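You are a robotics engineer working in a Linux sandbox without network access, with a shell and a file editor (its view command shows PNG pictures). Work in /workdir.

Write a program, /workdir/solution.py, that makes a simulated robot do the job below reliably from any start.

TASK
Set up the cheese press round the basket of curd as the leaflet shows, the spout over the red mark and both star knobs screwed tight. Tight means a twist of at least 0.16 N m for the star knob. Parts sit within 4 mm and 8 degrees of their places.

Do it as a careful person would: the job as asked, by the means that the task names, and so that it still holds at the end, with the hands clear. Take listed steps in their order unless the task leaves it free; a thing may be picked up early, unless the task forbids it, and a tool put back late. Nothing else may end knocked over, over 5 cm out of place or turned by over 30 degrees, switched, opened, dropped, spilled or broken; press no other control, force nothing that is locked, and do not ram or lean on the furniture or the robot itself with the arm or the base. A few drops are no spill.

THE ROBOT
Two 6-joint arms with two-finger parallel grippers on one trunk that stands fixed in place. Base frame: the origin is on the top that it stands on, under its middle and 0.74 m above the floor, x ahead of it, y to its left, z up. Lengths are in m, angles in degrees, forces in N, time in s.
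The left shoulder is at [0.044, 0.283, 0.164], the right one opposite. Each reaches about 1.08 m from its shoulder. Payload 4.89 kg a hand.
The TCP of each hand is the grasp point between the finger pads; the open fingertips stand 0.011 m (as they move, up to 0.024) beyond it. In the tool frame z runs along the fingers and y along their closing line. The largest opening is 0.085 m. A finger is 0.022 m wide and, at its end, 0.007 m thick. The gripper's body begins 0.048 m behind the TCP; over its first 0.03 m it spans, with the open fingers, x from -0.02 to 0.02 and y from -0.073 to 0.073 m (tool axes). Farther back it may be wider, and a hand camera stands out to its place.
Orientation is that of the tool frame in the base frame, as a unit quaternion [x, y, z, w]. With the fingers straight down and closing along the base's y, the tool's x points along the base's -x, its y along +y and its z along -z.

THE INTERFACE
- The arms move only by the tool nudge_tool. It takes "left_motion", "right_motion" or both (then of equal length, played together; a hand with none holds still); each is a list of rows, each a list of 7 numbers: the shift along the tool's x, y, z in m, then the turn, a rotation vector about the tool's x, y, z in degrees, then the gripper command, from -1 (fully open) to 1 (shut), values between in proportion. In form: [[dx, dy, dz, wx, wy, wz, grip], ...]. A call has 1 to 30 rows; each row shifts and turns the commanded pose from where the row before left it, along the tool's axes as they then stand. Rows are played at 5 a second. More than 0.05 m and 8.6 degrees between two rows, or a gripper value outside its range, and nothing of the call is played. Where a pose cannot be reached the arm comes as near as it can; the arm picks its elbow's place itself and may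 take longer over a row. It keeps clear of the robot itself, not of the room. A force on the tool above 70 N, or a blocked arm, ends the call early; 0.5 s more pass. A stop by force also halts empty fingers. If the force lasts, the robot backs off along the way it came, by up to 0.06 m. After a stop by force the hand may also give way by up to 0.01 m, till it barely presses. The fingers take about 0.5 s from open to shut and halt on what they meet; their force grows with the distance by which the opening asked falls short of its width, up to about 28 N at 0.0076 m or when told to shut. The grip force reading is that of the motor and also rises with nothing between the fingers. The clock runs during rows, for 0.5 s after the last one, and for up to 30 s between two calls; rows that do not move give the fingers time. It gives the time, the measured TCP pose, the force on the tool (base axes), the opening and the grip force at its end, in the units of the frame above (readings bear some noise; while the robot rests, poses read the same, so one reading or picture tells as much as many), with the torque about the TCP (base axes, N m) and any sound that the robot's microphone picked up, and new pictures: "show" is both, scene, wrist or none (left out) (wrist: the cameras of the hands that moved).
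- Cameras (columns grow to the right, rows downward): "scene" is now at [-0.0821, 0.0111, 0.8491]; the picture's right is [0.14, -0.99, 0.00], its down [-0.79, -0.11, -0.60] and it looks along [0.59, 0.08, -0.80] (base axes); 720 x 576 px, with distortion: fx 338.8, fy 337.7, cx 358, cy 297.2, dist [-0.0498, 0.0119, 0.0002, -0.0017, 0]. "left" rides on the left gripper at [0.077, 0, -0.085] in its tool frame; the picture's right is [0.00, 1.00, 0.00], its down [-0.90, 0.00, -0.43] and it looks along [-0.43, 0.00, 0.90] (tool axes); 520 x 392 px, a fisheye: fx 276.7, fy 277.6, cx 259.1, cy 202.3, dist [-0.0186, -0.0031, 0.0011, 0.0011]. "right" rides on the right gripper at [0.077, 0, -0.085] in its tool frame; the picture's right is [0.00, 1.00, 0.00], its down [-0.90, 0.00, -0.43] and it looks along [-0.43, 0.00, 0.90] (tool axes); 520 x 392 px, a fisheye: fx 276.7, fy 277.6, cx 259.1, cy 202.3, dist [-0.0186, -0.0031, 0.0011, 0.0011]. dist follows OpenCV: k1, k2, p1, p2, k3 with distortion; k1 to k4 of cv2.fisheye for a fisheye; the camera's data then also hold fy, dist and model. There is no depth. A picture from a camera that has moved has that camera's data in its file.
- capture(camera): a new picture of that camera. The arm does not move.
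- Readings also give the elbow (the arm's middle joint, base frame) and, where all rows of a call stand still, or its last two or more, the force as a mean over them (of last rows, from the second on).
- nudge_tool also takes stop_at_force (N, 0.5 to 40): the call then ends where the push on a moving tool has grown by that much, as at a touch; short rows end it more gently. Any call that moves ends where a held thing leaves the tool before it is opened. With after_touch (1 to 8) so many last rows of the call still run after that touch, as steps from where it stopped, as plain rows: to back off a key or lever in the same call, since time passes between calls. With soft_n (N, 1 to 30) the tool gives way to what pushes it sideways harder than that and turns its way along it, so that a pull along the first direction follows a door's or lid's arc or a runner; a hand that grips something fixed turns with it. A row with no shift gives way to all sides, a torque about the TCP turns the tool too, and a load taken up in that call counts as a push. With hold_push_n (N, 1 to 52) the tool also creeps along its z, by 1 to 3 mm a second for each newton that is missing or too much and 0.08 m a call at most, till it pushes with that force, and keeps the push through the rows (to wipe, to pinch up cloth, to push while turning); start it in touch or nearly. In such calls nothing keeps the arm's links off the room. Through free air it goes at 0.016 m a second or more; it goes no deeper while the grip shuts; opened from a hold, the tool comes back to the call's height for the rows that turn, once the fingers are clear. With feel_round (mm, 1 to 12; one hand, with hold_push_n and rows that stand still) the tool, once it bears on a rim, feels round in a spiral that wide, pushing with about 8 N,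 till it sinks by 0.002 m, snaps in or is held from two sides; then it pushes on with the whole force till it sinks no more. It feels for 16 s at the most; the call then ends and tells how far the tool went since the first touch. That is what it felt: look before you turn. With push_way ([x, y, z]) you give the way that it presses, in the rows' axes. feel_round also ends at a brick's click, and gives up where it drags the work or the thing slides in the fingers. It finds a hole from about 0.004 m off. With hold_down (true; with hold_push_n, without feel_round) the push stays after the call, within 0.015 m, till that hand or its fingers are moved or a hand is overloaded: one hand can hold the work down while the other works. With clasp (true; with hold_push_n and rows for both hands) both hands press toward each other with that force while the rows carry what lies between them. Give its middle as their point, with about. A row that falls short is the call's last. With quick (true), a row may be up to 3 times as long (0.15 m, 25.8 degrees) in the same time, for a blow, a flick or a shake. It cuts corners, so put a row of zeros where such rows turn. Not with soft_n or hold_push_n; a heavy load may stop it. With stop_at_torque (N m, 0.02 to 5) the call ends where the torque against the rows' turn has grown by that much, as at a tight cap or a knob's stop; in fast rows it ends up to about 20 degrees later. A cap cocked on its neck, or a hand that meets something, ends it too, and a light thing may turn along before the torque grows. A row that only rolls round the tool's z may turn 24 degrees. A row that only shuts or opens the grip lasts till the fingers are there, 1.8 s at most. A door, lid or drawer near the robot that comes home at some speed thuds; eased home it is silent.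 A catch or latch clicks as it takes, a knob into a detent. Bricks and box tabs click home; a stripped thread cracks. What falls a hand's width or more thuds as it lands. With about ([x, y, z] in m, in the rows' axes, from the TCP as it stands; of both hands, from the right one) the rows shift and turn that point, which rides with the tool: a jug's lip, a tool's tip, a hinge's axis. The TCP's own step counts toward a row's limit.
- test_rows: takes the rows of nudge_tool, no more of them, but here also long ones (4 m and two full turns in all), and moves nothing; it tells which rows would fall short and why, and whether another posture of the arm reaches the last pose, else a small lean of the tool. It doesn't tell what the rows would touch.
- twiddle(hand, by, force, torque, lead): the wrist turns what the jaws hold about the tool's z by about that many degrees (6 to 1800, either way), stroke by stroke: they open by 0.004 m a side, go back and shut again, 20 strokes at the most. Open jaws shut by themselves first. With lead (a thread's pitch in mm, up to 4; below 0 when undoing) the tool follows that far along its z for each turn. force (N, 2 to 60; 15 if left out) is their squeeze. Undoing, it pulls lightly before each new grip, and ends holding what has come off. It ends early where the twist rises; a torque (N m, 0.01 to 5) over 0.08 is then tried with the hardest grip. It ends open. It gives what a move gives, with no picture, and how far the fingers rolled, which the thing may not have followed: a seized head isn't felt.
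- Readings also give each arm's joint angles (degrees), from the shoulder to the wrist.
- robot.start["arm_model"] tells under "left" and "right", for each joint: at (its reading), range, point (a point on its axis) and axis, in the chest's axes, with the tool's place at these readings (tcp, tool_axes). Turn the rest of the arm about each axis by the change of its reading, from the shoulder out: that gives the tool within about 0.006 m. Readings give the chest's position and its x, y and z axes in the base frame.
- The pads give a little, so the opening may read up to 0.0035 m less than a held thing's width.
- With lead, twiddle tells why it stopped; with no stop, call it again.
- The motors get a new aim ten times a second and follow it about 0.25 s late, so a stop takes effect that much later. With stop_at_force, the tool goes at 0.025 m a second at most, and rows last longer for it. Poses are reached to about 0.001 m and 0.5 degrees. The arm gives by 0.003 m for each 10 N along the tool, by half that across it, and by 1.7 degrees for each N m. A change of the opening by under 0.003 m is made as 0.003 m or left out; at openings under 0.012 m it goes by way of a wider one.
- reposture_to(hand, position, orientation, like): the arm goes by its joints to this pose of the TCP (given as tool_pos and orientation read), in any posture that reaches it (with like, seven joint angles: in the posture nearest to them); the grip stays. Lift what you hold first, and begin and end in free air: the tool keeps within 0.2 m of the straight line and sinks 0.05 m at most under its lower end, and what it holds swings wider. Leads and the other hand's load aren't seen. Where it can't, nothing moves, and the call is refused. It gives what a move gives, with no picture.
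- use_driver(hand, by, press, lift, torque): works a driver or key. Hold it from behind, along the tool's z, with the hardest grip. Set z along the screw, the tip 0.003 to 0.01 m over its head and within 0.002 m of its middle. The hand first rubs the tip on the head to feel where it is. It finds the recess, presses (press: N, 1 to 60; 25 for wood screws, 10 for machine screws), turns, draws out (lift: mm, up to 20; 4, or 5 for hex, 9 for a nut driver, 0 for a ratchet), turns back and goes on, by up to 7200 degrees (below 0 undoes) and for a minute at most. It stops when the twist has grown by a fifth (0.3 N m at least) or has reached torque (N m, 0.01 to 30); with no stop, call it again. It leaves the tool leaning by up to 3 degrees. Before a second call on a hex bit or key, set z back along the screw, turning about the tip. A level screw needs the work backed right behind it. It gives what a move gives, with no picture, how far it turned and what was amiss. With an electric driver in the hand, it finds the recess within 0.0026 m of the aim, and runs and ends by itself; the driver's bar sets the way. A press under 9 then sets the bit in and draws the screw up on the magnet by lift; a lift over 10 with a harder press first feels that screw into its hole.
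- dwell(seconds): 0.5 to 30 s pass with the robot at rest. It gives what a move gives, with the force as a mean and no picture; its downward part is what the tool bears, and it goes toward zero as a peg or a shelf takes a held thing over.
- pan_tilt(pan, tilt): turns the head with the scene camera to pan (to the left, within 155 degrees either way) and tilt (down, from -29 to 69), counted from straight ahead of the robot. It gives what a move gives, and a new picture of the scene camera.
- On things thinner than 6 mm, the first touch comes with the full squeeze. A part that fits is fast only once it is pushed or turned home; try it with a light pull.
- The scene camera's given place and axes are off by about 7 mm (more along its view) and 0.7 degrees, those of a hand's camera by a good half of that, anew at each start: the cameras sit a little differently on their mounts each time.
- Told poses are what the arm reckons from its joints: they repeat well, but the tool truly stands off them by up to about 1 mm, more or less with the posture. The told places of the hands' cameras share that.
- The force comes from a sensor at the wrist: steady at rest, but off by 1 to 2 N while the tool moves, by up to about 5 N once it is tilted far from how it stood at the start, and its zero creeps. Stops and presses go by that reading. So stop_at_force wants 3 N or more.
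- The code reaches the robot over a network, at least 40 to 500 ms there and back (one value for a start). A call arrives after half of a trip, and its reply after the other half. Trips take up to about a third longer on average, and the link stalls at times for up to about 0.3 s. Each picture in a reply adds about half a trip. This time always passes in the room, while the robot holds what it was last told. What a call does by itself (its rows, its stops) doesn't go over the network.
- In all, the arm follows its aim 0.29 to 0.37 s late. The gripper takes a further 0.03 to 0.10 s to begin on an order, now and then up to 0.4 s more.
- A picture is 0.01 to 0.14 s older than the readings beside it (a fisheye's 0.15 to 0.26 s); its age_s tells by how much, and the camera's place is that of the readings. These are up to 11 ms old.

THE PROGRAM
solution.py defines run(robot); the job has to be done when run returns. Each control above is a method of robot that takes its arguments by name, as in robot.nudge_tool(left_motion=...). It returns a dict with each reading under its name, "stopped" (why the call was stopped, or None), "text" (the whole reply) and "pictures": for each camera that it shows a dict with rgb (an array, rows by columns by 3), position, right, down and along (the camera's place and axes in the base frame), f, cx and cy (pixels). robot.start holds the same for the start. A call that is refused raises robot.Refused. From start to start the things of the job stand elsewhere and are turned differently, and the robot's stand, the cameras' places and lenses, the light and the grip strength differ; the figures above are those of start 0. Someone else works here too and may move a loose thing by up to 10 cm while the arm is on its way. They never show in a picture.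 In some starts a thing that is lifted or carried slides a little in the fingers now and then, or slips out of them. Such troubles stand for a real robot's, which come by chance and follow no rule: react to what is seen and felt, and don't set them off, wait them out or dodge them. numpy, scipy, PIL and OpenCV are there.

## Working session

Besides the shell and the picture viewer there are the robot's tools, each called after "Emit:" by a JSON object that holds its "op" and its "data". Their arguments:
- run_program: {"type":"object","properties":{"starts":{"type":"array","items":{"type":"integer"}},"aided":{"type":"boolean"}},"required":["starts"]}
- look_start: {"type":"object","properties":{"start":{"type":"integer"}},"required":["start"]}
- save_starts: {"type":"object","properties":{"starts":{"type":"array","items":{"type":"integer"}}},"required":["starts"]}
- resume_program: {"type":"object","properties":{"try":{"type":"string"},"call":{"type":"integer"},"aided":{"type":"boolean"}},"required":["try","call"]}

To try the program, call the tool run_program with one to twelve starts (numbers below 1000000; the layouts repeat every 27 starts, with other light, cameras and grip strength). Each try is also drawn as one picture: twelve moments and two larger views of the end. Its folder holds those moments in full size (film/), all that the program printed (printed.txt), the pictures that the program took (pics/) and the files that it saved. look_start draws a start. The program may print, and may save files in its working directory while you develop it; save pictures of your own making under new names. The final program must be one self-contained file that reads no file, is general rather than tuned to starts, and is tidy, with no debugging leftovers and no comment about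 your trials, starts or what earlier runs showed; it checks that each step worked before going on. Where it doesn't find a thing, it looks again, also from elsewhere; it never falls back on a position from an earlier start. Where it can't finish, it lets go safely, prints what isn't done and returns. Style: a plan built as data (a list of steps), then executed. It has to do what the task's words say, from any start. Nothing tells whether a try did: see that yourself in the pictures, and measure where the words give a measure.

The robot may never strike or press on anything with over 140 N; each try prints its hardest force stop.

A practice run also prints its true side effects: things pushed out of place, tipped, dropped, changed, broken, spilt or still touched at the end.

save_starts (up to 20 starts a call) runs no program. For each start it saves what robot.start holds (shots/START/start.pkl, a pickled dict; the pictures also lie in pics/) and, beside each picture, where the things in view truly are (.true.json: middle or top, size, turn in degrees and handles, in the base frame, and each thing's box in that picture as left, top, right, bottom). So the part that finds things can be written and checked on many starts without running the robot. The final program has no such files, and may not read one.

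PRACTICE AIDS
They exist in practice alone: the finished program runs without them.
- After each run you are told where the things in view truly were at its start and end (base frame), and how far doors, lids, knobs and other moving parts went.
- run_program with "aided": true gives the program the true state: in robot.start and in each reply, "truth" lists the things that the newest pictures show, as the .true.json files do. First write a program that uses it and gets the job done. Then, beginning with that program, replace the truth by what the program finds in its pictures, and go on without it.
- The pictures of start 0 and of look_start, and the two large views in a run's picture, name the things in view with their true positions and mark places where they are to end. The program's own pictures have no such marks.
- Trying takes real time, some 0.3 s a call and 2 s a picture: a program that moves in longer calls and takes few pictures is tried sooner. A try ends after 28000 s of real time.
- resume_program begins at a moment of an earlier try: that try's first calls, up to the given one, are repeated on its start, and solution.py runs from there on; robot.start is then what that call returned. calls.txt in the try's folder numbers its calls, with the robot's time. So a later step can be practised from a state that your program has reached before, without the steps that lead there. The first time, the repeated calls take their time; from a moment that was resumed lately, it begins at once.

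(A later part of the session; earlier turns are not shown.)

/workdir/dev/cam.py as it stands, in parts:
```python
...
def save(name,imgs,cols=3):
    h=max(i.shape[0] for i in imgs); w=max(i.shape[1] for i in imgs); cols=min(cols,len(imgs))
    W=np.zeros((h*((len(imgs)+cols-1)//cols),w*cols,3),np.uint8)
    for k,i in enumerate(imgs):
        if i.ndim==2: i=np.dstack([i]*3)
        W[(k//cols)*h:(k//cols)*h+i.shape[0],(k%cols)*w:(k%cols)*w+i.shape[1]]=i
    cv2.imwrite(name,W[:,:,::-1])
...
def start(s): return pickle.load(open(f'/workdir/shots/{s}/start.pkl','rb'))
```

```bash
cd /workdir; cat src/e_arm.py src/f_bench.py
```

```text
# ---------------------------------------------------------------- driving an arm

class Setback(Exception):
    """Something did not go as it should."""


class Arm:
    """One arm with its latest readings. Every move starts from the measured pose."""

    def __init__(self, robot, hand):
        self.robot, self.hand = robot, hand
        self.camera = Camera(robot.start["pictures"][hand])
        self.calibrated = False
        self.load = NO_BALLS        # what it holds, in the tool frame
        self.read(robot.start)
        self.grip = float(np.clip(1 - 2 * self.gap / WIDE_OPEN, -1, 1))

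    def read(self, reply):
        self.reply = reply
        self.tool = twist(reply[f"{self.hand}_tool_pos"])
        self.tool[:3, :3] = Rotation.from_quat(reply[f"{self.hand}_orientation"]).as_matrix()
        self.joints = np.delete(reply[f"{self.hand}_joint angles"], 2)
        self.gap = reply[f"{self.hand}_finger_gap"]
        self.force = np.array(reply[f"{self.hand}_wrist_force"])
        self.moment = np.array(reply[f"{self.hand}_moment"])

    def balls(self):
        return np.vstack([arm_balls(self.hand, self.joints, self.tool),
                          moved_balls(self.tool, np.vstack([hand_balls(round(self.gap, 3)), self.load]))])

    def play(self, poses, **options):
        """Goes through the poses, one a row, and tells whether nothing stopped it."""
        rows = [[*map(float, apply(inverse(a), b[:3, 3])), *map(float, turn_between(a, b)), self.grip]
                for a, b in zip([self.tool] + poses, poses)]
        for first in range(0, len(rows), 30):
            self.read(self.robot.nudge_tool(**{f"{self.hand}_motion": rows[first:first + 30]}, **options))
            if self.reply["stopped"]:
                return False
        return True

    def follow(self, poses):
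        """Goes through free air, and makes sure that it arrives."""
        arrived = self.play(poses)
        if not arrived or np.linalg.norm(self.tool[:3, 3] - poses[-1][:3, 3]) > 0.012:
            raise Setback(f"the {self.hand} arm did not arrive ({self.reply['stopped'] or 'it fell short'})")

    def move(self, goal, step=0.02):
        self.follow(line(self.tool, goal, step))

    def settle(self, goal, within=0.0005):
        """Moves to the goal, and makes up for what is missing."""
        for _ in range(5):
            if np.linalg.norm(self.tool[:3, 3] - goal[:3, 3]) < within and np.linalg.norm(turn_between(self.tool, goal)) < 0.3:
                break
            self.move(goal, 0.015)

    def feel(self, goal, force=4.0, step=0.002):
        """Moves gently toward the goal, and tells whether it touched something on the way."""
        return not self.play(line(self.tool, goal, step), stop_at_force=force)

    def rest(self, rows=3, **options):
        return self.play([self.tool] * rows, **options)

    def jaws(self, gap):
        self.grip = float(np.clip(1 - 2 * gap / WIDE_OPEN, -1, 1))
        self.rest(1)

    def look(self):
        self.rest(1, show="wrist")
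        fingers = moved_balls(self.tool, hand_balls(round(self.gap, 3))) + (0, 0, 0, 0.002)
        return View(self.camera, self.reply["pictures"][self.hand], fingers)


# ---------------------------------------------------------------- what stands where, and the ways between

HOVER = 0.045           # how far a hand stands back before it takes something
OVER_RODS = 0.215       # the height of a carried part's foot over the press
SURE = 0.65             # the quality from which a sighting is believed


@dataclass(eq=False)
class Thing:
    shape: Shape
    frame: np.ndarray

    def balls(self):
        return moved_balls(self.frame, self.shape.balls)


@dataclass
class Way:
    """How to take a part and put it in its place."""
    arm: Arm
    grasp: np.ndarray
    lean: float
    spin: float
    score: float

    def tool_at(self, frame):
        return frame @ self.grasp @ twist(turn=(self.lean, 0, 0))


def backed(tool, distance):
    return tool @ twist((0, 0, -distance))


def balls_of(things):
    return np.vstack([NO_BALLS] + [thing.balls() for thing in things])


def facing(hand, point, z, roll=0.0):
    """The fingers straight down over a point, the wrist rolled that far from its middle."""
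    x, y = np.subtract(point[:2], arm_base(hand)[:2])
    heading = np.arctan2(y, x) + SIDE[hand] * np.arcsin(min(1.0, WRIST_OFFSET / np.hypot(x, y)))
    return pose(point[0], point[1], z, np.degrees(heading) + roll) @ DOWN


def roll_of(hand, tool):
    return wrap(yaw_of(tool @ DOWN) - yaw_of(facing(hand, tool[:2, 3], 0) @ DOWN))


def within_reach(hand, tool):
    """The pose, drawn toward the arm's base as far as it takes to reach it."""
    inward = (arm_base(hand) - tool[:3, 3]) * (1, 1, 0)
    for distance in np.arange(0, np.linalg.norm(inward) - 0.55, 0.006):
        nearer = shifted(tool, inward * distance / np.linalg.norm(inward))
        if joints_for(hand, nearer) is not None:
            return nearer
    return tool


def room(hand, tool, obstacles, gap=WIDE_OPEN, load=NO_BALLS):
    """The room to spare round an arm at a tool pose; below 0 where it cannot be there."""
    joints = joints_for(hand, tool)
    if joints is None:
        return -1.0
    links = arm_balls(hand, joints, tool)
    gripper = moved_balls(tool, np.vstack([hand_balls(round(gap, 3)), load]))
    return min(room_between(links, obstacles) - 0.008, room_between(gripper, obstacles) - 0.002,
               room_between(gripper, links[:SHOULDER_BALLS]) - 0.015)


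class Bench:
    """What the robot knows of its workplace."""

    def __init__(self, robot):
        self.robot = robot
        self.arms = [Arm(robot, hand) for hand in SIDE]
        self.head = Camera(robot.start["pictures"]["scene"])
        self.working = None         # the arm for which the other has made way
        self.press = self.leaflet = self.leaflet_home = None
        self.wanted = []            # shape and x on the press of the parts still to be put
        self.loose = []             # parts that have been seen and are not yet on the press
        self.stack = []             # parts on the press, with frames counted from the press's

    def other(self, arm):
        return self.arms[1 - self.arms.index(arm)]

    def stacked(self):
        return moved_balls(self.press.frame, balls_of(self.stack))

    def furniture(self):
        """What is in an arm's way everywhere."""
        return np.vstack([HEAD_POST, balls_of(thing for thing in (self.press, self.leaflet) if thing)])

    def obstacles(self, but=None):
        return np.vstack([self.furniture(), self.stacked(), balls_of(thing for thing in self.loose if thing is not but)])

    def seat_of(self, shape, x):
        """A part's place in the press's frame: on a rod, or in line with the part below it."""
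        middle = self.stack[-1].frame[:2, 3] if shape in (BASKET, DISC, BLOCK) and self.stack else (x, 0)
        return pose(*middle, PARTS[shape].seat)

    # ------------------------------------------------------------ moving about

    def route(self, arm, goal):
        """Poses that lead clear of everything to the goal, or None."""
        obstacles = np.vstack([self.obstacles(), self.other(arm).balls() + (0, 0, 0, 0.015)])

        def spare(tool):
            return room(arm.hand, tool, obstacles, arm.gap, arm.load)

        start = arm.tool
        if spare(goal) < 0:
            return None
        needed = min(0.015, spare(start) - 0.003, spare(goal) - 0.003)
        for height in (0.0, 0.26, 0.31, 0.37, 0.45)[apart(start, goal) > 0.12:]:
            rise, drop = (within_reach(arm.hand, at_height(end, max(height, end[2, 3]))) for end in (start, goal))
            for long_way in (False, True):
                poses = line(start, rise, 0.03) + sweep(arm.hand, rise, drop, 0.035, long_way) + line(drop, goal, 0.03)
                poses = [within_reach(arm.hand, tool) for tool in poses]
                rolls = [roll_of(arm.hand, tool) for tool in [start] + poses]
                if np.abs(np.diff(rolls)).max() < 90 and all(spare(tool) > max(needed, -0.5) for tool in poses):
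                    return [tool for a, b in zip([start] + poses, poses) for tool in line(a, b, 0.045)]
        return None

    def travel(self, arm, *goals):
        """Goes to the first of the goals to which there is a clear way."""
        self.take_turn(arm)
        for goal in goals:
            poses = self.route(arm, goal)
            if poses:
                return arm.follow(poses)
        raise Setback(f"the {arm.hand} arm finds no clear way")

    def take_turn(self, arm):
        """Has the other arm make way."""
        if self.working is not arm:
            spots = apply(self.press.frame, [(x, 0, 0) for x in np.arange(-0.4, 0.41, 0.1)])
            tools = [within_reach(arm.hand, facing(arm.hand, spot, z)) for spot in spots for z in (0.05, 0.3)]
            postures = [(joints_for(arm.hand, tool), tool) for tool in tools]
            self.park(self.other(arm), np.vstack([arm_balls(arm.hand, *p) for p in postures if p[0] is not None]))
            self.working = arm

    def park(self, arm, busy):
        """Folds an arm up high, away from the balls busy and from where the leaflet stands or has to go."""
        base, spots = arm_base(arm.hand), []
        now = np.degrees(np.arctan2(*(arm.tool[:3, 3] - base)[1::-1]))
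        stands = np.vstack([self.furniture(), balls_of([self.leaflet_home] if self.leaflet_home else [])])
        for swing, radius, z in product(range(-100, 101, 10), (0.3, 0.4), (0.45, 0.6)):
            tool = facing(arm.hand, apply(pose(*base, now + swing), (radius, 0, 0)), z)
            joints = joints_for(arm.hand, tool)
            if joints is not None and abs(joints[0]) < 75:
                clear = min(room_between(arm_balls(arm.hand, joints, tool), busy) / 0.15,
                            room(arm.hand, tool, stands) / 0.025, 1.0)
                spots.append((clear - 0.001 * abs(swing) - 0.1 * (z - radius), tool))
        for _, tool in sorted(spots, key=lambda spot: -spot[0]):
            poses = self.route(arm, tool)
            if poses:
                return arm.follow(poses)

    def lookouts(self, arm, point, z, rolls=(0, 45, -45, 90, -90)):
        """Poses from which a hand's camera sees a point: over it, else nearer to the press."""
        return [within_reach(arm.hand, facing(arm.hand, (1 - share) * point[:2] + share * self.press.frame[:2, 3], z, roll))
                for share in (0, 0.25, 0.5, 0.75) for roll in rolls]

    # ------------------------------------------------------------ choosing a hand and a grasp

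    def best_way(self, thing, x, arms=None):
        """The roomiest way to bring a thing to x on the press, or None."""
        part, target = PARTS[thing.shape], self.press.frame @ self.seat_of(thing.shape, x)
        round_thing = self.obstacles(but=thing)
        round_seat = np.vstack([HEAD_POST, balls_of([self.leaflet] if self.leaflet else []),
                                moved_balls(self.press.frame, PRESS.balls[PRESS.balls[:, 2] > 0.05])
                                if part.entry < ROD_TOP else NO_BALLS])
        ways = []
        for arm in arms or self.arms:
            known = {}

            def at_seat(tool):
                key = (np.round(tool, 3) + 0.0).tobytes()
                if key not in known:
                    spare = min(room(arm.hand, raised(tool, lift), round_seat, part.opening)
                                for lift in (0, OVER_RODS - part.seat))
                    known[key] = min(spare, 0.02) - 2e-5 * abs(roll_of(arm.hand, tool) - part.roll) * (spare > 0)
                return known[key]

            for grasp in part.grasps:
                for lean in (0, 7, -7, 14, -14)[:5 if part.width > 0.01 else 1]:
                    way = Way(arm, grasp, lean, 0, 0)
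                    tool = way.tool_at(thing.frame)
                    spare = min(room(arm.hand, backed(tool, back), round_thing, part.opening) for back in (0, HOVER))
                    if spare > 0:
                        seat, way.spin = max((at_seat(target @ pose(yaw=spin) @ grasp), spin) for spin in part.spins)
                        way.score = (min(spare, 0.02) + seat - 0.001 * abs(lean) - 1e-5 * abs(roll_of(arm.hand, tool))
                                     + 0.004 * (arm is self.working))
                        if seat > 0:
                            ways.append(way)
                        break
        return max(ways, key=lambda way: way.score, default=None)

    # ------------------------------------------------------------ keeping track of things

    def head_view(self):
        picture = self.robot.capture(camera="scene")["pictures"]["scene"]
        return View(self.head, picture, np.vstack([arm.balls() for arm in self.arms]))

    def refit_press(self, views, screens=NO_BALLS):
        """Measures the press anew, for it may have been nudged."""
        screens = np.vstack([screens, self.stacked()])
        seen = fit(PRESS, self.press.frame, views, 0.005, screens=screens)
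        if seen.quality < 0.5:
            seen = fit(PRESS, find(views[0], PRESS, self.press.frame[:2, 3], 0.13)[0].frame, views, 0.005, screens=screens)
        if seen.quality < 0.5:
            raise Setback("the press is not to be seen")
        self.press.frame = at_height(upright(seen.frame), TABLE_TOP)

    def note(self, view, middle, radius):
        """Looks round a point for the loose parts that are missing, or gone from where they were."""
        fixed = np.vstack([self.furniture(), self.stacked()])
        gone = []
        for thing in self.loose:
            seen = fit(thing.shape, thing.frame, [view], 0.008, screens=self.obstacles(but=thing))
            if seen.shown > 0.7 and (seen.quality < 0.5 or apart(seen.frame, thing.frame) > 0.015):
                gone.append(thing)
        counts = Counter(shape for shape, _ in self.wanted)
        sought = {thing.shape for thing in gone} | set(counts - Counter(thing.shape for thing in self.loose))
        found = [(seen.quality, Thing(shape, upright(seen.frame))) for shape in PARTS if shape in sought
                 for seen in find(view, shape, middle, radius) if seen.quality > SURE and seen.shown > 0.6]
        for _, new in sorted(found, key=lambda item: -item[0]):
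            if room_between(new.balls(), np.vstack([fixed, balls_of(t for t in self.loose if t not in gone)])) < -0.008:
                continue
            if sum(thing.shape is new.shape for thing in self.loose) < counts[new.shape]:
                self.loose.append(new)
            elif moved := [thing for thing in gone if thing.shape is new.shape]:
                old = min(moved, key=lambda thing: apart(thing.frame, new.frame))
                old.frame = new.frame
                gone.remove(old)
        return gone
```

```bash
cd /workdir; cat dev/v0.py dev/p1.py dev/cam.py dev/show.py; cat dev/v5.py; ls runs; cat shots/19/pics/000_scene.true.json | head -80
```

```text
import sys,time,pickle
for f in ('a_head','b_body','c_shapes','d_sight'): exec(compile(open(f'/workdir/src/{f}.py').read(),f,'exec'))
from cam import truth,start,save
np.set_printoptions(legacy='1.25',precision=4,suppress=True,linewidth=160)
def tool_of(r,h):
    T=np.eye(4); T[:3,:3]=Rotation.from_quat(r[h+'_orientation']).as_matrix(); T[:3,3]=r[h+'_tool_pos']; return T
def body(r):
    b=[]
    for h in SIDE:
        T=tool_of(r,h); j=np.delete(r[h+'_joint angles'],2)
        b+=[arm_balls(h,j,T),moved_balls(T,hand_balls(round(r[h+'_finger_gap'],3)))]
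    return np.vstack(b)
def overlay(view,items,s=2,img=None):
    if img is None: img=cv2.resize(view.rgb.astype(np.uint8),None,fx=s,fy=s,interpolation=cv2.INTER_CUBIC)
    for shape,frame in items:
        pts,found,across,st,_=match_edges(view,shape,frame,2,NO_BALLS)
        if not len(pts): continue
        q=view.pixels(apply(frame,pts)); ok=(abs(((q-found)*across).sum(1))<1)&(st>.2)
        for p,o in zip((q+.5)*s-.5,ok): cv2.circle(img,tuple(int(v*16) for v in p),16,(0,255,0) if o else (255,0,255),-1,cv2.LINE_AA,4)
    return img
def desc(s): return '(%.4f,%.4f,%.4f,%.1f) q%.2f s%.2f'%(*s.frame[:3,3],yaw_of(s.frame),s.quality,s.shown)
exec(open('v0.py').read())
for f in ('e_arm','f_bench'): exec(compile(open(f'/workdir/src/{f}.py').read(),f,'exec'))
class Fake:
    def __init__(s,st): s.start=st
NAMES={'pan':PAN,'basket':BASKET,'disc':DISC,'block':BLOCK,'cross':BAR,'collar':COLLAR,'knob':KNOB}
LEAF={4:(.19,.215,47),10:(.21,.115,87),25:(.233,-.332,90.4)}
def world(s):
    st=start(s); T=truth(s); b=Bench(Fake(st))
    for t in T:
        F=pose(*t['centre'][:2],t['foot_top_z'][0],t['yaw'])
        if 'base' in t['name']: b.press=Thing(PRESS,F)
        if 'leaflet' in t['name']: b.leaflet=Thing(LEAFLET,F)
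        for n,sh in NAMES.items():
            if n in t['name'] and 'laundry' not in t['name']:
                b.loose.append(Thing(sh,F@pose(yaw=-90)@pose(-.0155) if sh is PAN else F))
    if s in LEAF: x,y,w=LEAF[s]; b.leaflet=Thing(LEAFLET,pose(x,y,0,w))
    b.leaflet_home=Thing(LEAFLET,b.leaflet.frame); return b
if __name__=='__main__':
  for s in range(27):
    b=world(s); t0=time.time(); o=[]
    for sh in PARTS:
        for k,t in enumerate([t for t in b.loose if t.shape is sh]):
            w=b.best_way(t,RODS[k] if sh in(COLLAR,KNOB) else 0); o.append(sh.name.split()[-1]+':'+(f'{w.arm.hand[0]}{w.lean or ""} {w.score*1000:.0f}' if w else 'NONE'))
    print(s,'%.1f'%(time.time()-t0),' '.join(o))
import numpy as np, cv2, pickle, json
from scipy.spatial.transform import Rotation as Rot
def axes(p): 
    M=np.array([p['right'],p['down'],p['along']],float).T
    u,_,v=np.linalg.svd(M); return u@v
def proj(p,X):
    Xc=(np.atleast_2d(X)-p['position'])@axes(p)
    d=p['dist']
    if p['model']=='fisheye':
        r=np.hypot(Xc[:,0],Xc[:,1])+1e-12; th=np.arctan2(r,Xc[:,2]); t2=th*th
        td=th*(1+t2*(d[0]+t2*(d[1]+t2*(d[2]+t2*d[3]))))
        x=Xc[:,0]*td/r; y=Xc[:,1]*td/r
    else:
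        a=Xc[:,0]/Xc[:,2]; b=Xc[:,1]/Xc[:,2]; r2=a*a+b*b; k=1+r2*(d[0]+r2*(d[1]+r2*d[4]))
        x=a*k+2*d[2]*a*b+d[3]*(r2+2*a*a); y=b*k+d[2]*(r2+2*b*b)+2*d[3]*a*b
    return np.c_[p['f']*x+p['cx'],p['fy']*y+p['cy']]
def ray(p,uv):
    K=np.array([[p['f'],0,p['cx']],[0,p['fy'],p['cy']],[0,0,1.]]); uv=np.array(uv,float).reshape(-1,1,2)
    n=(cv2.fisheye.undistortPoints(uv,K,np.array(p['dist'],float)) if p['model']=='fisheye' else cv2.undistortPoints(uv,K,np.array(p['dist'],float))).reshape(-1,2)
    return np.c_[n,np.ones(len(n))]@axes(p).T
def onplane(p,uv,z):
    d=ray(p,uv); return p['position']+d*((z-p['position'][2])/d[:,2])[:,None]
def draw(p,curves,s=2,img=None,col=(255,0,255)):
    if img is None: img=cv2.resize(p['rgb'],None,fx=s,fy=s,interpolation=cv2.INTER_CUBIC)
    for c in curves:
        q=((proj(p,c)+.5)*s-.5)
        cv2.polylines(img,[np.round(np.clip(q,-5000,5000)*16).astype(np.int32)],False,col,1,cv2.LINE_AA,4)
    return img
def poly(P,n=20):
    P=np.array(P,float); return np.vstack([np.linspace(P[i],P[i+1],n) for i in range(len(P)-1)])
def circ(c,r,z,n=60):
    a=np.linspace(0,2*np.pi,n); return np.c_[c[0]+r*np.cos(a),c[1]+r*np.sin(a),np.full(n,z)]
def place(P,c,yaw):
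    return Rot.from_euler('z',yaw,degrees=True).apply(P)+[c[0],c[1],0]
def save(name,imgs,cols=3):
    h=max(i.shape[0] for i in imgs); w=max(i.shape[1] for i in imgs); cols=min(cols,len(imgs))
    W=np.zeros((h*((len(imgs)+cols-1)//cols),w*cols,3),np.uint8)
    for k,i in enumerate(imgs):
        if i.ndim==2: i=np.dstack([i]*3)
        W[(k//cols)*h:(k//cols)*h+i.shape[0],(k%cols)*w:(k%cols)*w+i.shape[1]]=i
    cv2.imwrite(name,W[:,:,::-1])
def truth(s):
    T={}
    for c in ['scene','left','right']:
        for t in json.load(open(f'/workdir/shots/{s}/pics/000_{c}.true.json'))['things']:
            T[(t['name'],tuple(t['centre']))]=t
    return list(T.values())
def start(s): return pickle.load(open(f'/workdir/shots/{s}/start.pkl','rb'))
import sys
from cam import *
o=pickle.load(open(f'/workdir/runs/{sys.argv[1]}/out.pkl','rb'))
idx=eval(sys.argv[2]) if len(sys.argv)>2 else range(len(o))
im=[]
for i in idx:
    r=o[i]; a=r['pictures'][r['hand']]['rgb'].copy(); cv2.putText(a,f"{i} {r['tag']}",(60,30),0,.8,(255,0,255),2); im.append(cv2.resize(a,None,fx=.75,fy=.75,interpolation=cv2.INTER_AREA))
save('/workdir/m.png',im,5)
exec(open('v4.py').read().split('ims=[]')[0])
from scipy.optimize import least_squares
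def tune(name,make,x0,G,idx):
    views=[V[i] for i in idx]; x=np.r_[x0,0,0,0]
    fr=lambda x:G@pose(x[-3],x[-2],0,x[-1]*1000)
    for w in (4,3,2,2,2):
        sh=make(*x[:-3]); M=[]
        for v in views:
            ev=sh.edges(apply(inverse(fr(x)),v.frame[:3,3])); pts,found,across,st,_=match_edges(v,sh,fr(x),w,NO_BALLS)
            allr=np.vstack(sh.rims); k=[np.argmin(np.abs(allr[:,:3]-p).sum(1)) for p in pts]; M.append((k,found,across,st>.2))
        def res(y):
            allr=np.vstack(make(*y[:-3]).rims)
            return np.concatenate([((v.pixels(apply(fr(y),allr[k,:3]))-f)*a).sum(1)[ok] for v,(k,f,a,ok) in zip(views,M)]+[(y-x)*30])
        r=least_squares(res,x,loss='cauchy',f_scale=.4,x_scale=1e-3); x=r.x
    print(name,np.round(x*1000,2),'med %.2f'%np.median(abs(r.fun)),'ok %.2f'%np.mean(np.concatenate([m[3] for m in M])))
S=lambda *r:Shape('',list(r),[],NO_BALLS)
tune('pan rim r z, rib r z, spout w z',lambda a,b,c,d,e,f:S(ring(a,b,GREY,56)[2:-2],ring(c,d,RIB,28),*[straight((.067,s*e,f),(.089,s*e,f),(0,s,0),GREY,10) for s in(-1,1)]),[.061,.022,.0495,.006,.0105,.021],pose(.6218,-.257,.016,94),range(22,29))
tune('basket top r z, bottom r, curd r z',lambda a,b,c,d,e:S(ring(a,b,WHITE,48,FAR_SIDE),ring(c,0,WHITE,32,NEAR_SIDE),ring(d,e,CURD,32,FAR_SIDE)),[.045,.09,.045,.041,.05],pose(.4723,-.2677,.016),(23,26,27,32,33,34,35))
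tune('disc top r z, bottom r',lambda a,b,c:S(ring(a,b,PINE,48,FAR_SIDE),ring(c,0.001,PINE,48,NEAR_SIDE)),[.04,.012,.04],pose(.6285,.3533,.016),range(10,16))
tune('disc top always',lambda a,b:S(ring(a,b,PINE,48)),[.04,.012],pose(.6285,.3533,.016),range(10,16))
tune('block top r z, bottom r, bore r z',lambda a,b,c,d,e:S(ring(a,b,DARK_WOOD,32,FAR_SIDE),ring(c,0,DARK_WOOD,24,NEAR_SIDE),ring(d,e,HOLE,24)),[.02,.05,.02,.0105,.05],pose(.5288,.345,.016),(10,11,12,13,14,16,19,20))
tune('bar a b z hole r z',lambda a,b,z,r,h:S(rectangle(.118,.02,.02,.007,PINE,.007)*np.r_[a/.118,b/.02,z/.02,np.ones(10)],*[ring(r,h,HOLE,14,x=x) for x in RODS]),[.118,.02,.02,.0056,.02],pose(.5324,.476,.024,4.9),(10,12,13,17,19,20,21))
tune('bar far/near',lambda b,z,b2,z2:S(rectangle(.118,.02,.02,.007,PINE,.007,FAR_SIDE)*np.r_[1,b/.02,z/.02,np.ones(10)],rectangle(.118,.02,.02,.007,PINE,.007,NEAR_SIDE)*np.r_[1,b2/.02,z2/.02,np.ones(10)],*[ring(.0056,.02,HOLE,14,x=x) for x in RODS]),[.02,.02,.02,.002],pose(.5324,.476,.024,4.9),(10,11,12,13,17,19,20,21))
tune('collar r z bore r',lambda a,b,c:S(ring(a,b,WHITE,32),ring(c,b,HOLE,16)),[.013,.018,.0056],pose(.4435,-.1497,.016),(23,26,27,32,33,35,36,37))
tune('knob r z lobes',lambda a,b,c:S(*[ring(a,b,k,48,s,lobes=c) for k,s in ((BLACK,FAR_SIDE),(GREY,NEAR_SIDE))]),[.019,.024,.0018],pose(.4405,.3777,.016,35),(10,11,12,14,16,17,18,19))
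tune('press a b z',lambda a,b,z:S(rectangle(.12,.078,.031,.014,PALE_WOOD,.008)*np.r_[a/.12,b/.078,z/.031,np.ones(10)]),[.12,.078,.031],pose(.4828,.0926,0,103.4),range(10))
004_start0
005_start25
006_start19
007_start19
008_start19
009_start19
010_start19
011_start19
012_start19
013_start19
014_start19
015_start19
016_start19
017_start19
018_start19
{"time_s": 0.0, "things": [{"name": "cheese press base", "centre": [0.482, 0.092, 0.096], "size": [0.24, 0.156, 0.191], "yaw": 103.0, "tilt": 0, "foot_top_z": [0.0, 0.191], "box": [318, 279, 393, 341]}, {"name": "whey pan", "centre": [0.62, -0.242, 0.027], "size": [0.123, 0.154, 0.022], "yaw": -176.0, "tilt": 0, "foot_top_z": [0.016, 0.038], "box": [428, 276, 472, 306]}, {"name": "curd basket", "centre": [0.472, -0.268, 0.061], "size": [0.09, 0.09, 0.09], "yaw": 94.0, "tilt": 0, "foot_top_z": [0.016, 0.106], "box": [447, 301, 483, 339]}, {"name": "pressing disc", "centre": [0.627, 0.353, 0.039], "size": [0.08, 0.08, 0.046], "yaw": 95.0, "tilt": 0, "foot_top_z": [0.016, 0.062], "box": [279, 268, 301, 287]}, {"name": "pressing block", "centre": [0.528, 0.345, 0.041], "size": [0.04, 0.04, 0.05], "yaw": 95.0, "tilt": 0, "foot_top_z": [0.016, 0.066], "box": [277, 287, 291, 304]}, {"name": "cross bar", "centre": [0.532, 0.475, 0.034], "size": [0.236, 0.04, 0.02], "yaw": -175.0, "tilt": 0, "foot_top_z": [0.024, 0.044], "box": [235, 267, 262, 322]}, {"name": "thrust collar", "centre": [0.513, -0.144, 0.025], "size": [0.026, 0.025, 0.018], "yaw": 94.0, "tilt": 0, "foot_top_z": [0.016, 0.034], "box": [419, 309, 428, 317]}, {"name": "thrust collar", "centre": [0.443, -0.149, 0.025], "size": [0.026, 0.025, 0.018], "yaw": 94.0, "tilt": 0, "foot_top_z": [0.016, 0.034], "box": [422, 326, 431, 335]}, {"name": "star knob", "centre": [0.446, 0.308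, 0.028], "size": [0.04, 0.035, 0.024], "yaw": 95.0, "tilt": 0, "foot_top_z": [0.016, 0.04], "box": [283, 310, 296, 323]}, {"name": "star knob", "centre": [0.44, 0.377, 0.028], "size": [0.04, 0.035, 0.024], "yaw": 95.0, "tilt": 0, "foot_top_z": [0.016, 0.04], "box": [262, 310, 275, 323]}, {"name": "cheese press left board", "centre": [0.548, -0.217, 0.014], "size": [0.255, 0.3, 0.028], "yaw": 94.0, "tilt": 0, "foot_top_z": [0.0, 0.028], "box": [404, 275, 489, 349]}, {"name": "cheese press right board", "centre": [0.538, 0.401, 0.012], "size": [0.255, 0.3, 0.024], "yaw": 95.0, "tilt": 0, "foot_top_z": [0.0, 0.024], "box": [226, 266, 311, 334]}, {"name": "cheese press leaflet", "centre": [0.227, 0.067, 0.133], "size": [0.42, 0.193, 0.265], "yaw": 91.0, "tilt": 0, "foot_top_z": [0.0, 0.265], "box": [251, 356, 447, 430]}]}
```

View /workdir/start0/pics/000_scene.png

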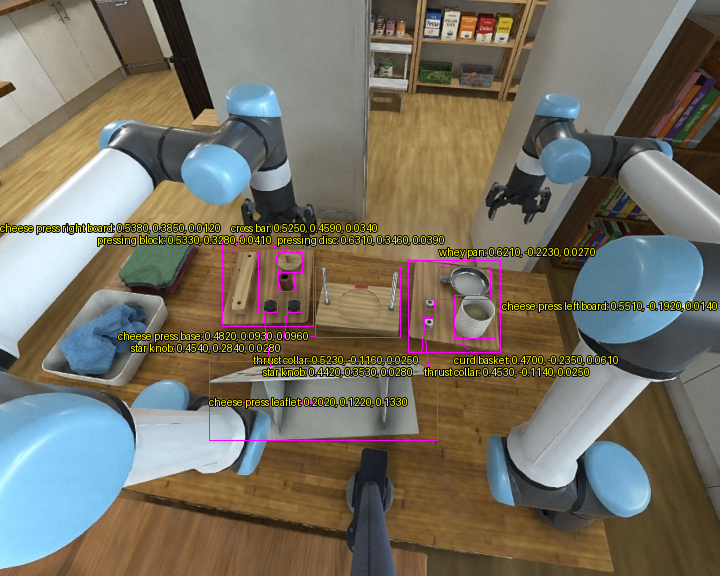

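```bash
cd /workdir/dev; cat > m1.py <<'E'
from cam import *
save('/workdir/m.png',[start(s)['pictures']['scene']['rgb'] for s in (1,9,25,10)],2)
E
python3 m1.py; cat lib1.py; cat e8.py; cat e13.py e12.py; cat ../runs/010_start19/printed.txt | head -50
```

```text
import pickle
def tool(x,y,z,yaw): return pose(x,y,z,yaw)@DOWN
class Arm:
    def __init__(s, robot, hand, st):
        s.robot,s.hand,s.st=robot,hand,st
        s.aim=s.pose; g=st['r'][hand+'_finger_gap']; s.grip=1.0 if st['r'][hand+'_grip_force']>5 else float(np.clip(1-2*g/.085,-1,1))
    @property
    def pose(s):
        T=np.eye(4); T[:3,:3]=Rotation.from_quat(s.st['r'][s.hand+'_orientation']).as_matrix(); T[:3,3]=s.st['r'][s.hand+'_tool_pos']; return T
    def rows(s,goal,step=.04,astep=8.):
        rv=turn_between(s.aim,goal); d=goal[:3,3]-s.aim[:3,3]
        n=max(1,int(np.ceil(max(np.linalg.norm(d)/step,np.linalg.norm(rv)/astep)-1e-6)))
        return [[*map(float,(s.aim@twist(turn=rv*i/n))[:3,:3].T@d/n),*map(float,rv/n),s.grip] for i in range(n)]
    def call(s,rows,**kw):
        s.st['r']=s.robot.nudge_tool(**{s.hand+'_motion':rows},**kw); return s.st['r']
    def go(s,goal,step=.04,astep=8.,**kw):
        rows=s.rows(goal,step,astep)
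        while rows:
            r=s.call(rows[:30],**kw); rows=rows[30:]
            if r['stopped']: s.aim=s.pose; return False
        if np.linalg.norm(s.pose[:3,3]-goal[:3,3])>.003: s.info('SHORT'); raise SystemError('short')
        s.aim=goal; return True
    def z(s,z,**kw): return s.go(at_height(s.aim,z),**kw)
    def touch(s,z,f=4,step=.002): return s.z(z,step=step,stop_at_force=f)
    def jaw(s,gap):
        s.grip=float(np.clip(1-2*gap/0.085,-1,1)); return s.call([[0,0,0,0,0,0,s.grip]])
    def still(s,n,**kw):
        r=s.call([[0,0,0,0,0,0,s.grip]]*n,**kw); s.aim=s.pose; return r
    def rest(s,t=.5): s.st['r']=s.robot.dwell(seconds=t)
    def info(s,tag):
        r=s.st['r']; h=s.hand
        print(f"{tag:14s} t={r['time']} p={r[h+'_tool_pos']} F={r[h+'_wrist_force']} M={r[h+'_moment']} gap={r[h+'_finger_gap']} gf={r[h+'_grip_force']} stop={(r['stopped'] or '')[:110]}", {k:v for k,v in r.items() if not k.startswith(('left_','right_','left j','right j','chest','head','time','text','pictures','truth','stopped','arm_model'))})
def U(a): return np.array([np.cos(np.radians(a)),np.sin(np.radians(a))])
OUT=[]
def shot(a,tag):
    r=a.robot.capture(camera=a.hand); r['read']=a.st['r']; r['tag']=tag; r['hand']=a.hand; OUT.append(r); pickle.dump(OUT,open('out.pkl','wb')); return r
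def tr(r,n): return [(t['centre'],t['yaw'],t['tilt'],t['foot_top_z']) for t in r['truth'] if n in t['name']]
B=np.array([.4825,.0924]); BY=103.43; SP=BY-90
def show(a,tag):
    r=shot(a,tag); print('    ',[(t['name'][-5:],t['centre'],t['yaw'],t['tilt']) for t in r['truth'] if t['centre'][2]>.09 and 'leaf' not in t['name'] and np.hypot(*(t['centre'][:2]-B))<.12])
def tw(a,by,**k):
    st=a.st; st['r']=a.robot.twiddle(hand=a.hand,by=by,**k); a.aim=a.pose; a.info('tw %d'%by); a.grip=1-2*st['r'][a.hand+'_finger_gap']/.085; print('   ',[l for l in st['r']['text'].split('\n') if not l.startswith(('left','right','chest','head','time'))], yaw_of(a.pose@DOWN)); show(a,'tw')
def exact(a,goal):
    a.go(raised(goal,.02)); a.aim=a.pose; a.go(goal)
def run(robot):
    st={'r':robot.start}
    a=L=Arm(robot,'left',st); R=Arm(robot,'right',st)
    P=pose(*B,0,BY)
    a.go(P@tool(.0005,0,.24,0)); a.z(.221); a.touch(.15,f=4); a.info('bar set'); a.jaw(.055); a.z(.29); print(tr(shot(a,'bar done'),'bar'))
    a.z(.36); a.go(tool(.3,.55,.38,40))
    def trial(a,n,sg,dx,dy,z0,z1):
        a.z(z0+.003); a.go(P@tool(sg*.095+dx/1000,dy/1000,z0+.02,-BY)); a.z(z0); ok=a.touch(z1,f=3,step=.001)
        p=inverse(P@pose(sg*.095))@a.pose
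        r=st['r']; print((dx,dy),'IN' if ok else 'rest',(p[:3,3]*1000).round(1).tolist(),r[a.hand+'_wrist_force'],r[a.hand+'_moment'],[t for t in tr(shot(a,str((dx,dy))),n) if t[0][2]>.1 and np.hypot(*(t[0][:2]-a.pose[:2,3]))<.02])
        return ok
    a=R
    for c,sg in [((.5133,-.1442),1),((.4434,-.1492),-1)]:
        a.jaw(.045); a.go(tool(*c,.27,0)); a.z(.07); a.rest(2); t=tr(shot(a,'collar hover'),'collar'); print(t)
        t=min(t,key=lambda t:np.hypot(*(np.array(t[0][:2])-c)))
        if np.hypot(*(np.array(t[0][:2])-c))>.002: c=t[0][:2]; a.z(.15); a.go(tool(*c,.15,0)); a.z(.07)
        a.touch(.0425); a.info('down'); a.jaw(0); a.info('grip'); shot(a,'collar grip'); a.z(.1,step=.02); print(tr(shot(a,'collar up'),'collar')); a.z(.26)
        T=lambda dx,dy:trial(a,'collar',sg,dx,dy,.222,.211)
        if sg==1:
            for d in (0,1,2,-1,-2): T(d,0)
            for d in (1,2,-1,-2): T(0,d)
        for d in [(0,0),(.5,-.9),(1,0),(0,1),(-1,0),(0,-1)]:
            if T(*d): break
        a.touch(.19); a.info('collar set'); print(tr(shot(a,'collar set'),'collar')); a.jaw(.04); a.z(.26); print(tr(shot(a,'collar done'),'collar'))
    a.z(.33); a.go(tool(.45,-.4,.35,0))
    a=L; c=(.4463,.3082)
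    a.jaw(.055); a.go(tool(*c,.3,5)); a.z(.08); a.rest(2); print(tr(shot(a,'knob hover'),'knob'))
    for y in (5,20,35,50,65):
        a.jaw(.055); a.go(tool(*c,.075,y)); a.touch(.046); a.jaw(0); a.info('knob grip %d'%y); print(tr(shot(a,'knob grip'),'knob')); a.jaw(.055); a.z(.075)
def run(robot):
    st={'r':robot.start}
    a=L=Arm(robot,'left',st); R=Arm(robot,'right',st)
    def sweep(d,n,lim):
        for k in range(n):
            a.call([[0,0,d*.0015/360,0,0,d,1]]); a.rest(); r=st['r']
            s=f"{yaw_of(a.pose@DOWN):7.1f} Mz={r['left_moment'][2]:5.2f} F={r['left_wrist_force']} gap={r['left_finger_gap']} {r.get('heard','')}"
            if k%3==0 or abs(r['left_moment'][2])>lim: s+=str([t[1] for t in tr(robot.capture(camera='left'),'knob') if np.hypot(*(t[0][:2]-a.pose[:2,3]))<.02])
            print(s)
            if abs(r['left_moment'][2])>lim: break
        print()
    for c,y in (((.504,-.0005),-18),((.4622,.1846),0)):
        a.jaw(.055); a.z(.26); exact(a,tool(*c,.25,y)); a.touch(.217); a.jaw(0); a.info('grip')
        sweep(-2,12,.9); sweep(2,25,.55); sweep(-1,10,.9); a.jaw(.055); a.aim=a.pose
def run(robot):
    st={'r':robot.start}
    a=L=Arm(robot,'left',st); R=Arm(robot,'right',st)
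    P=pose(.4830,.0918,0,103.2)
    a.go(tool(*a.pose[:3,3],90)); a.go(tool(*a.pose[:3,3],0))
    tw(a,420,lead=1.5,torque=.25)
    a.jaw(.055); a.z(.26); exact(a,tool(.4617,.1843,.25,0)); a.touch(.2155); a.info('at 1')
    tw(a,900,lead=1.5,torque=.25); tw(a,720,lead=1.5,torque=.25)
    def probe():
        a.jaw(0); a.rest(); a.info('grip')
        for k in range(6):
            a.call([[0,0,0,0,0,2,1]]*2); a.rest(); a.info('probe'); 
            if abs(st['r']['left_moment'][2])>.2: break
        show(a,'probe'); a.jaw(.055); a.aim=a.pose
    probe()
    a.z(.26); exact(a,tool(.5043,-.0004,.25,0)); a.touch(.214); a.info('at 2')
    tw(a,720,lead=1.5,torque=.25); probe(); a.z(.3); show(a,'end')
[([0.62, -0.242, 0.027], -176.0, 0, [0.016, 0.038])]
grip           t=15.8 p=[0.6254, -0.3177, 0.0516] F=[-0.2, 0.2, 0.6] M=[-0.05, -0.11, -0.01] gap=0.0044 gf=20.4 stop=None [] {"right joints allow a turn about the tool's z of": [180.0, -160.0]}
pan set        t=27.1 p=[0.4236, 0.0783, 0.0627] F=[0.3, 0.1, 1.0] M=[-0.03, 0.02, 0.02] gap=0.0044 gf=20.9 stop=stopped in row 9 (right hand): the force on the tool changed by as much as was asked; the commanded pose now lies on the row's line, as far along as the tool got ["stopped in row 9 (right hand): the force on the tool changed by as much as was asked; the commanded pose now lies on the row's line, as far along as the tool got"] {"right joints allow a turn about the tool's z of": [50.0, -290.0]}
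[([0.496, 0.095, 0.038], 104.0, 0, [0.027, 0.049])]
[([0.472, -0.268, 0.061], 94.0, 0, [0.016, 0.106])]
grip           t=44.3 p=[0.4766, -0.3112, 0.1038] F=[-0.5, -0.1, 0.7] M=[-0.01, -0.15, 0.02] gap=0.0052 gf=21.3 stop=None [] {"right joints allow a turn about the tool's z of": [180.0, -160.0]}
basket set     t=56.2 p=[0.4403, 0.0823, 0.1191] F=[0.3, -0.2, -1.0] M=[0.02, 0.04, 0.01] gap=0.0052 gf=21.6 stop=stopped in row 13 (right hand): the force on the tool changed by as much as was asked; the commanded pose now lies on the row's line, as far along as the tool got ["stopped in row 13 (right hand): the force on the tool changed by as much as was asked; the commanded pose now lies on the row's line, as far along as the tool got"] {"right joints allow a turn about the tool's z of": [50.0, -290.0]}
[([0.481, 0.093, 0.076], 12.0, 0, [0.031, 0.121])]
[([0.627, 0.353, 0.039], 95.0, 0, [0.016, 0.062])]
disc down      t=73.4 p=[0.6286, 0.3535, 0.0644] F=[-0.1, -0.1, 0.5] M=[0.01, -0.01, 0.01] gap=0.0404 gf=0.0 stop=None [] {"left joints allow a turn about the tool's z of": [160.0, -180.0]}
grip           t=74.6 p=[0.6287, 0.3538, 0.0656] F=[-0.4, 0.6, 2.2] M=[-0.03, -0.01, -0.01] gap=0.02 gf=22.9 stop=None [] {"left joints allow a turn about the tool's z of": [160.0, -180.0]}
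lifted         t=77.2 p=[0.6286, 0.3536, 0.1106] F=[-0.1, -0.3, -1.3] M=[0.04, -0.01, -0.01] gap=0.02 gf=22.5 stop=None [] {}
[([0.627, 0.353, 0.084], 95.0, 0, [0.061, 0.107])]
pre            t=83.2 p=[0.4832, 0.0915, 0.1752] F=[0.3, 0.3, -0.1] M=[-0.03, 0.04, 0.0] gap=0.02 gf=22.8 stop=None [] {"left joints allow a turn about the tool's z of": [190.0, -150.0]}
[([0.482, 0.091, 0.149], 95.0, 0, [0.126, 0.172])]
disc set       t=89.0 p=[0.4832, 0.0921, 0.1305] F=[0.1, 0.1, 0.8] M=[0.01, 0.02, 0.0] gap=0.02 gf=22.7 stop=stopped in row 25 (left hand): the force on the tool changed by as much as was asked; the commanded pose now lies on the row's line, as far along as the tool got ["stopped in row 25 (left hand): the force on the tool changed by as much as was asked; the commanded pose now lies on the row's line, as far along as the tool got"] {"left joints allow a turn about the tool's z of": [190.0, -150.0]}
rest           t=90.1 p=[0.4832, 0.0921, 0.1305] F=[-0.1, -0.4, 0.3] M=[0.08, -0.02, 0.0] gap=0.02 gf=22.7 stop=None [] {}
[([0.482, 0.092, 0.104], 95.0, 0, [0.081, 0.127])]
[([0.482, 0.092, 0.104], 95.0, 0, [0.081, 0.127])]
[([0.528, 0.345, 0.041], 95.0, 0, [0.016, 0.066])]
block down     t=104.8 p=[0.5279, 0.3456, 0.0703] F=[0.1, -0.3, 0.8] M=[0.05, 0.02, 0.0] gap=0.0608 gf=0.1 stop=None [] {"left joints allow a turn about the tool's z of": [160.0, -180.0]}
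grip           t=106.0 p=[0.5279, 0.3455, 0.0703] F=[0.1, -0.5, 0.6] M=[0.08, 0.03, 0.01] gap=0.0396 gf=22.9 stop=None [] {"left joints allow a turn about the tool's z of": [160.0, -180.0]}
lifted         t=108.4 p=[0.5282, 0.3457, 0.1101] F=[-0.1, -0.7, -0.3] M=[0.1, -0.01, -0.02] gap=0.0396 gf=22.8 stop=None [] {}
[([0.528, 0.345, 0.081], 96.0, 0, [0.056, 0.106])]
pre            t=114.2 p=[0.4826, 0.0931, 0.19] F=[0.1, -0.6, 0.0] M=[0.1, 0.01, -0.01] gap=0.0396 gf=22.3 stop=None [] {"left joints allow a turn about the tool's z of": [190.0, -150.0]}
[([0.482, 0.093, 0.161], 96.0, 0, [0.135, 0.186])]
block set      t=120.0 p=[0.4824, 0.0926, 0.1471] F=[-0.2, -0.2, 1.1] M=[0.06, -0.04, -0.01] gap=0.0396 gf=22.7 stop=stopped in row 24 (left hand): the force on the tool changed by as much as was asked; the commanded pose now lies on the row's line, as far along as the tool got ["stopped in row 24 (left hand): the force on the tool changed by as much as was asked; the commanded pose now lies on the row's line, as far along as the tool got"] {"left joints allow a turn about the tool's z of": [190.0, -150.0]}
rest           t=121.1 p=[0.4824, 0.0926, 0.1471] F=[-0.2, -0.4, 0.4] M=[0.07, -0.04, 0.0] gap=0.0396 gf=22.5 stop=None [] {}
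[([0.482, 0.092, 0.118], 96.0, 0, [0.093, 0.143])]
[([0.482, 0.092, 0.118], 96.0, 0, [0.093, 0.143])]
[([0.532, 0.475, 0.034], -175.0, 0, [0.024, 0.044])]
bar down       t=136.4 p=[0.532, 0.476, 0.0487] F=[0.2, -0.3, -0.2] M=[0.06, 0.03, 0.01] gap=0.0648 gf=0.0 stop=None [] {"left joints allow a turn about the tool's z of": [150.0, -190.0]}
grip           t=138.1 p=[0.532, 0.4759, 0.0489] F=[0.2, 0.1, 0.1] M=[-0.02, 0.0, -0.01] gap=0.04 gf=22.7 stop=None [] {"left joints allow a turn about the tool's z of": [150.0, -190.0]}
lifted         t=141.0 p=[0.5316, 0.4756, 0.1099] F=[-0.2, -0.4, -1.6] M=[0.07, -0.02, -0.04] gap=0.04 gf=22.7 stop=None [] {}
[([0.531, 0.475, 0.095], -175.0, 0, [0.085, 0.105])]
pre            t=147.5 p=[0.4829, 0.093, 0.2246] F=[-0.2, -0.6, -1.5] M=[0.1, -0.02, 0.0] gap=0.04 gf=22.9 stop=None [] {"left joints allow a turn about the tool's z of": [300.0, -40.0]}
[([0.483, 0.092, 0.21], -77.0, 1, [0.199, 0.221])]
```

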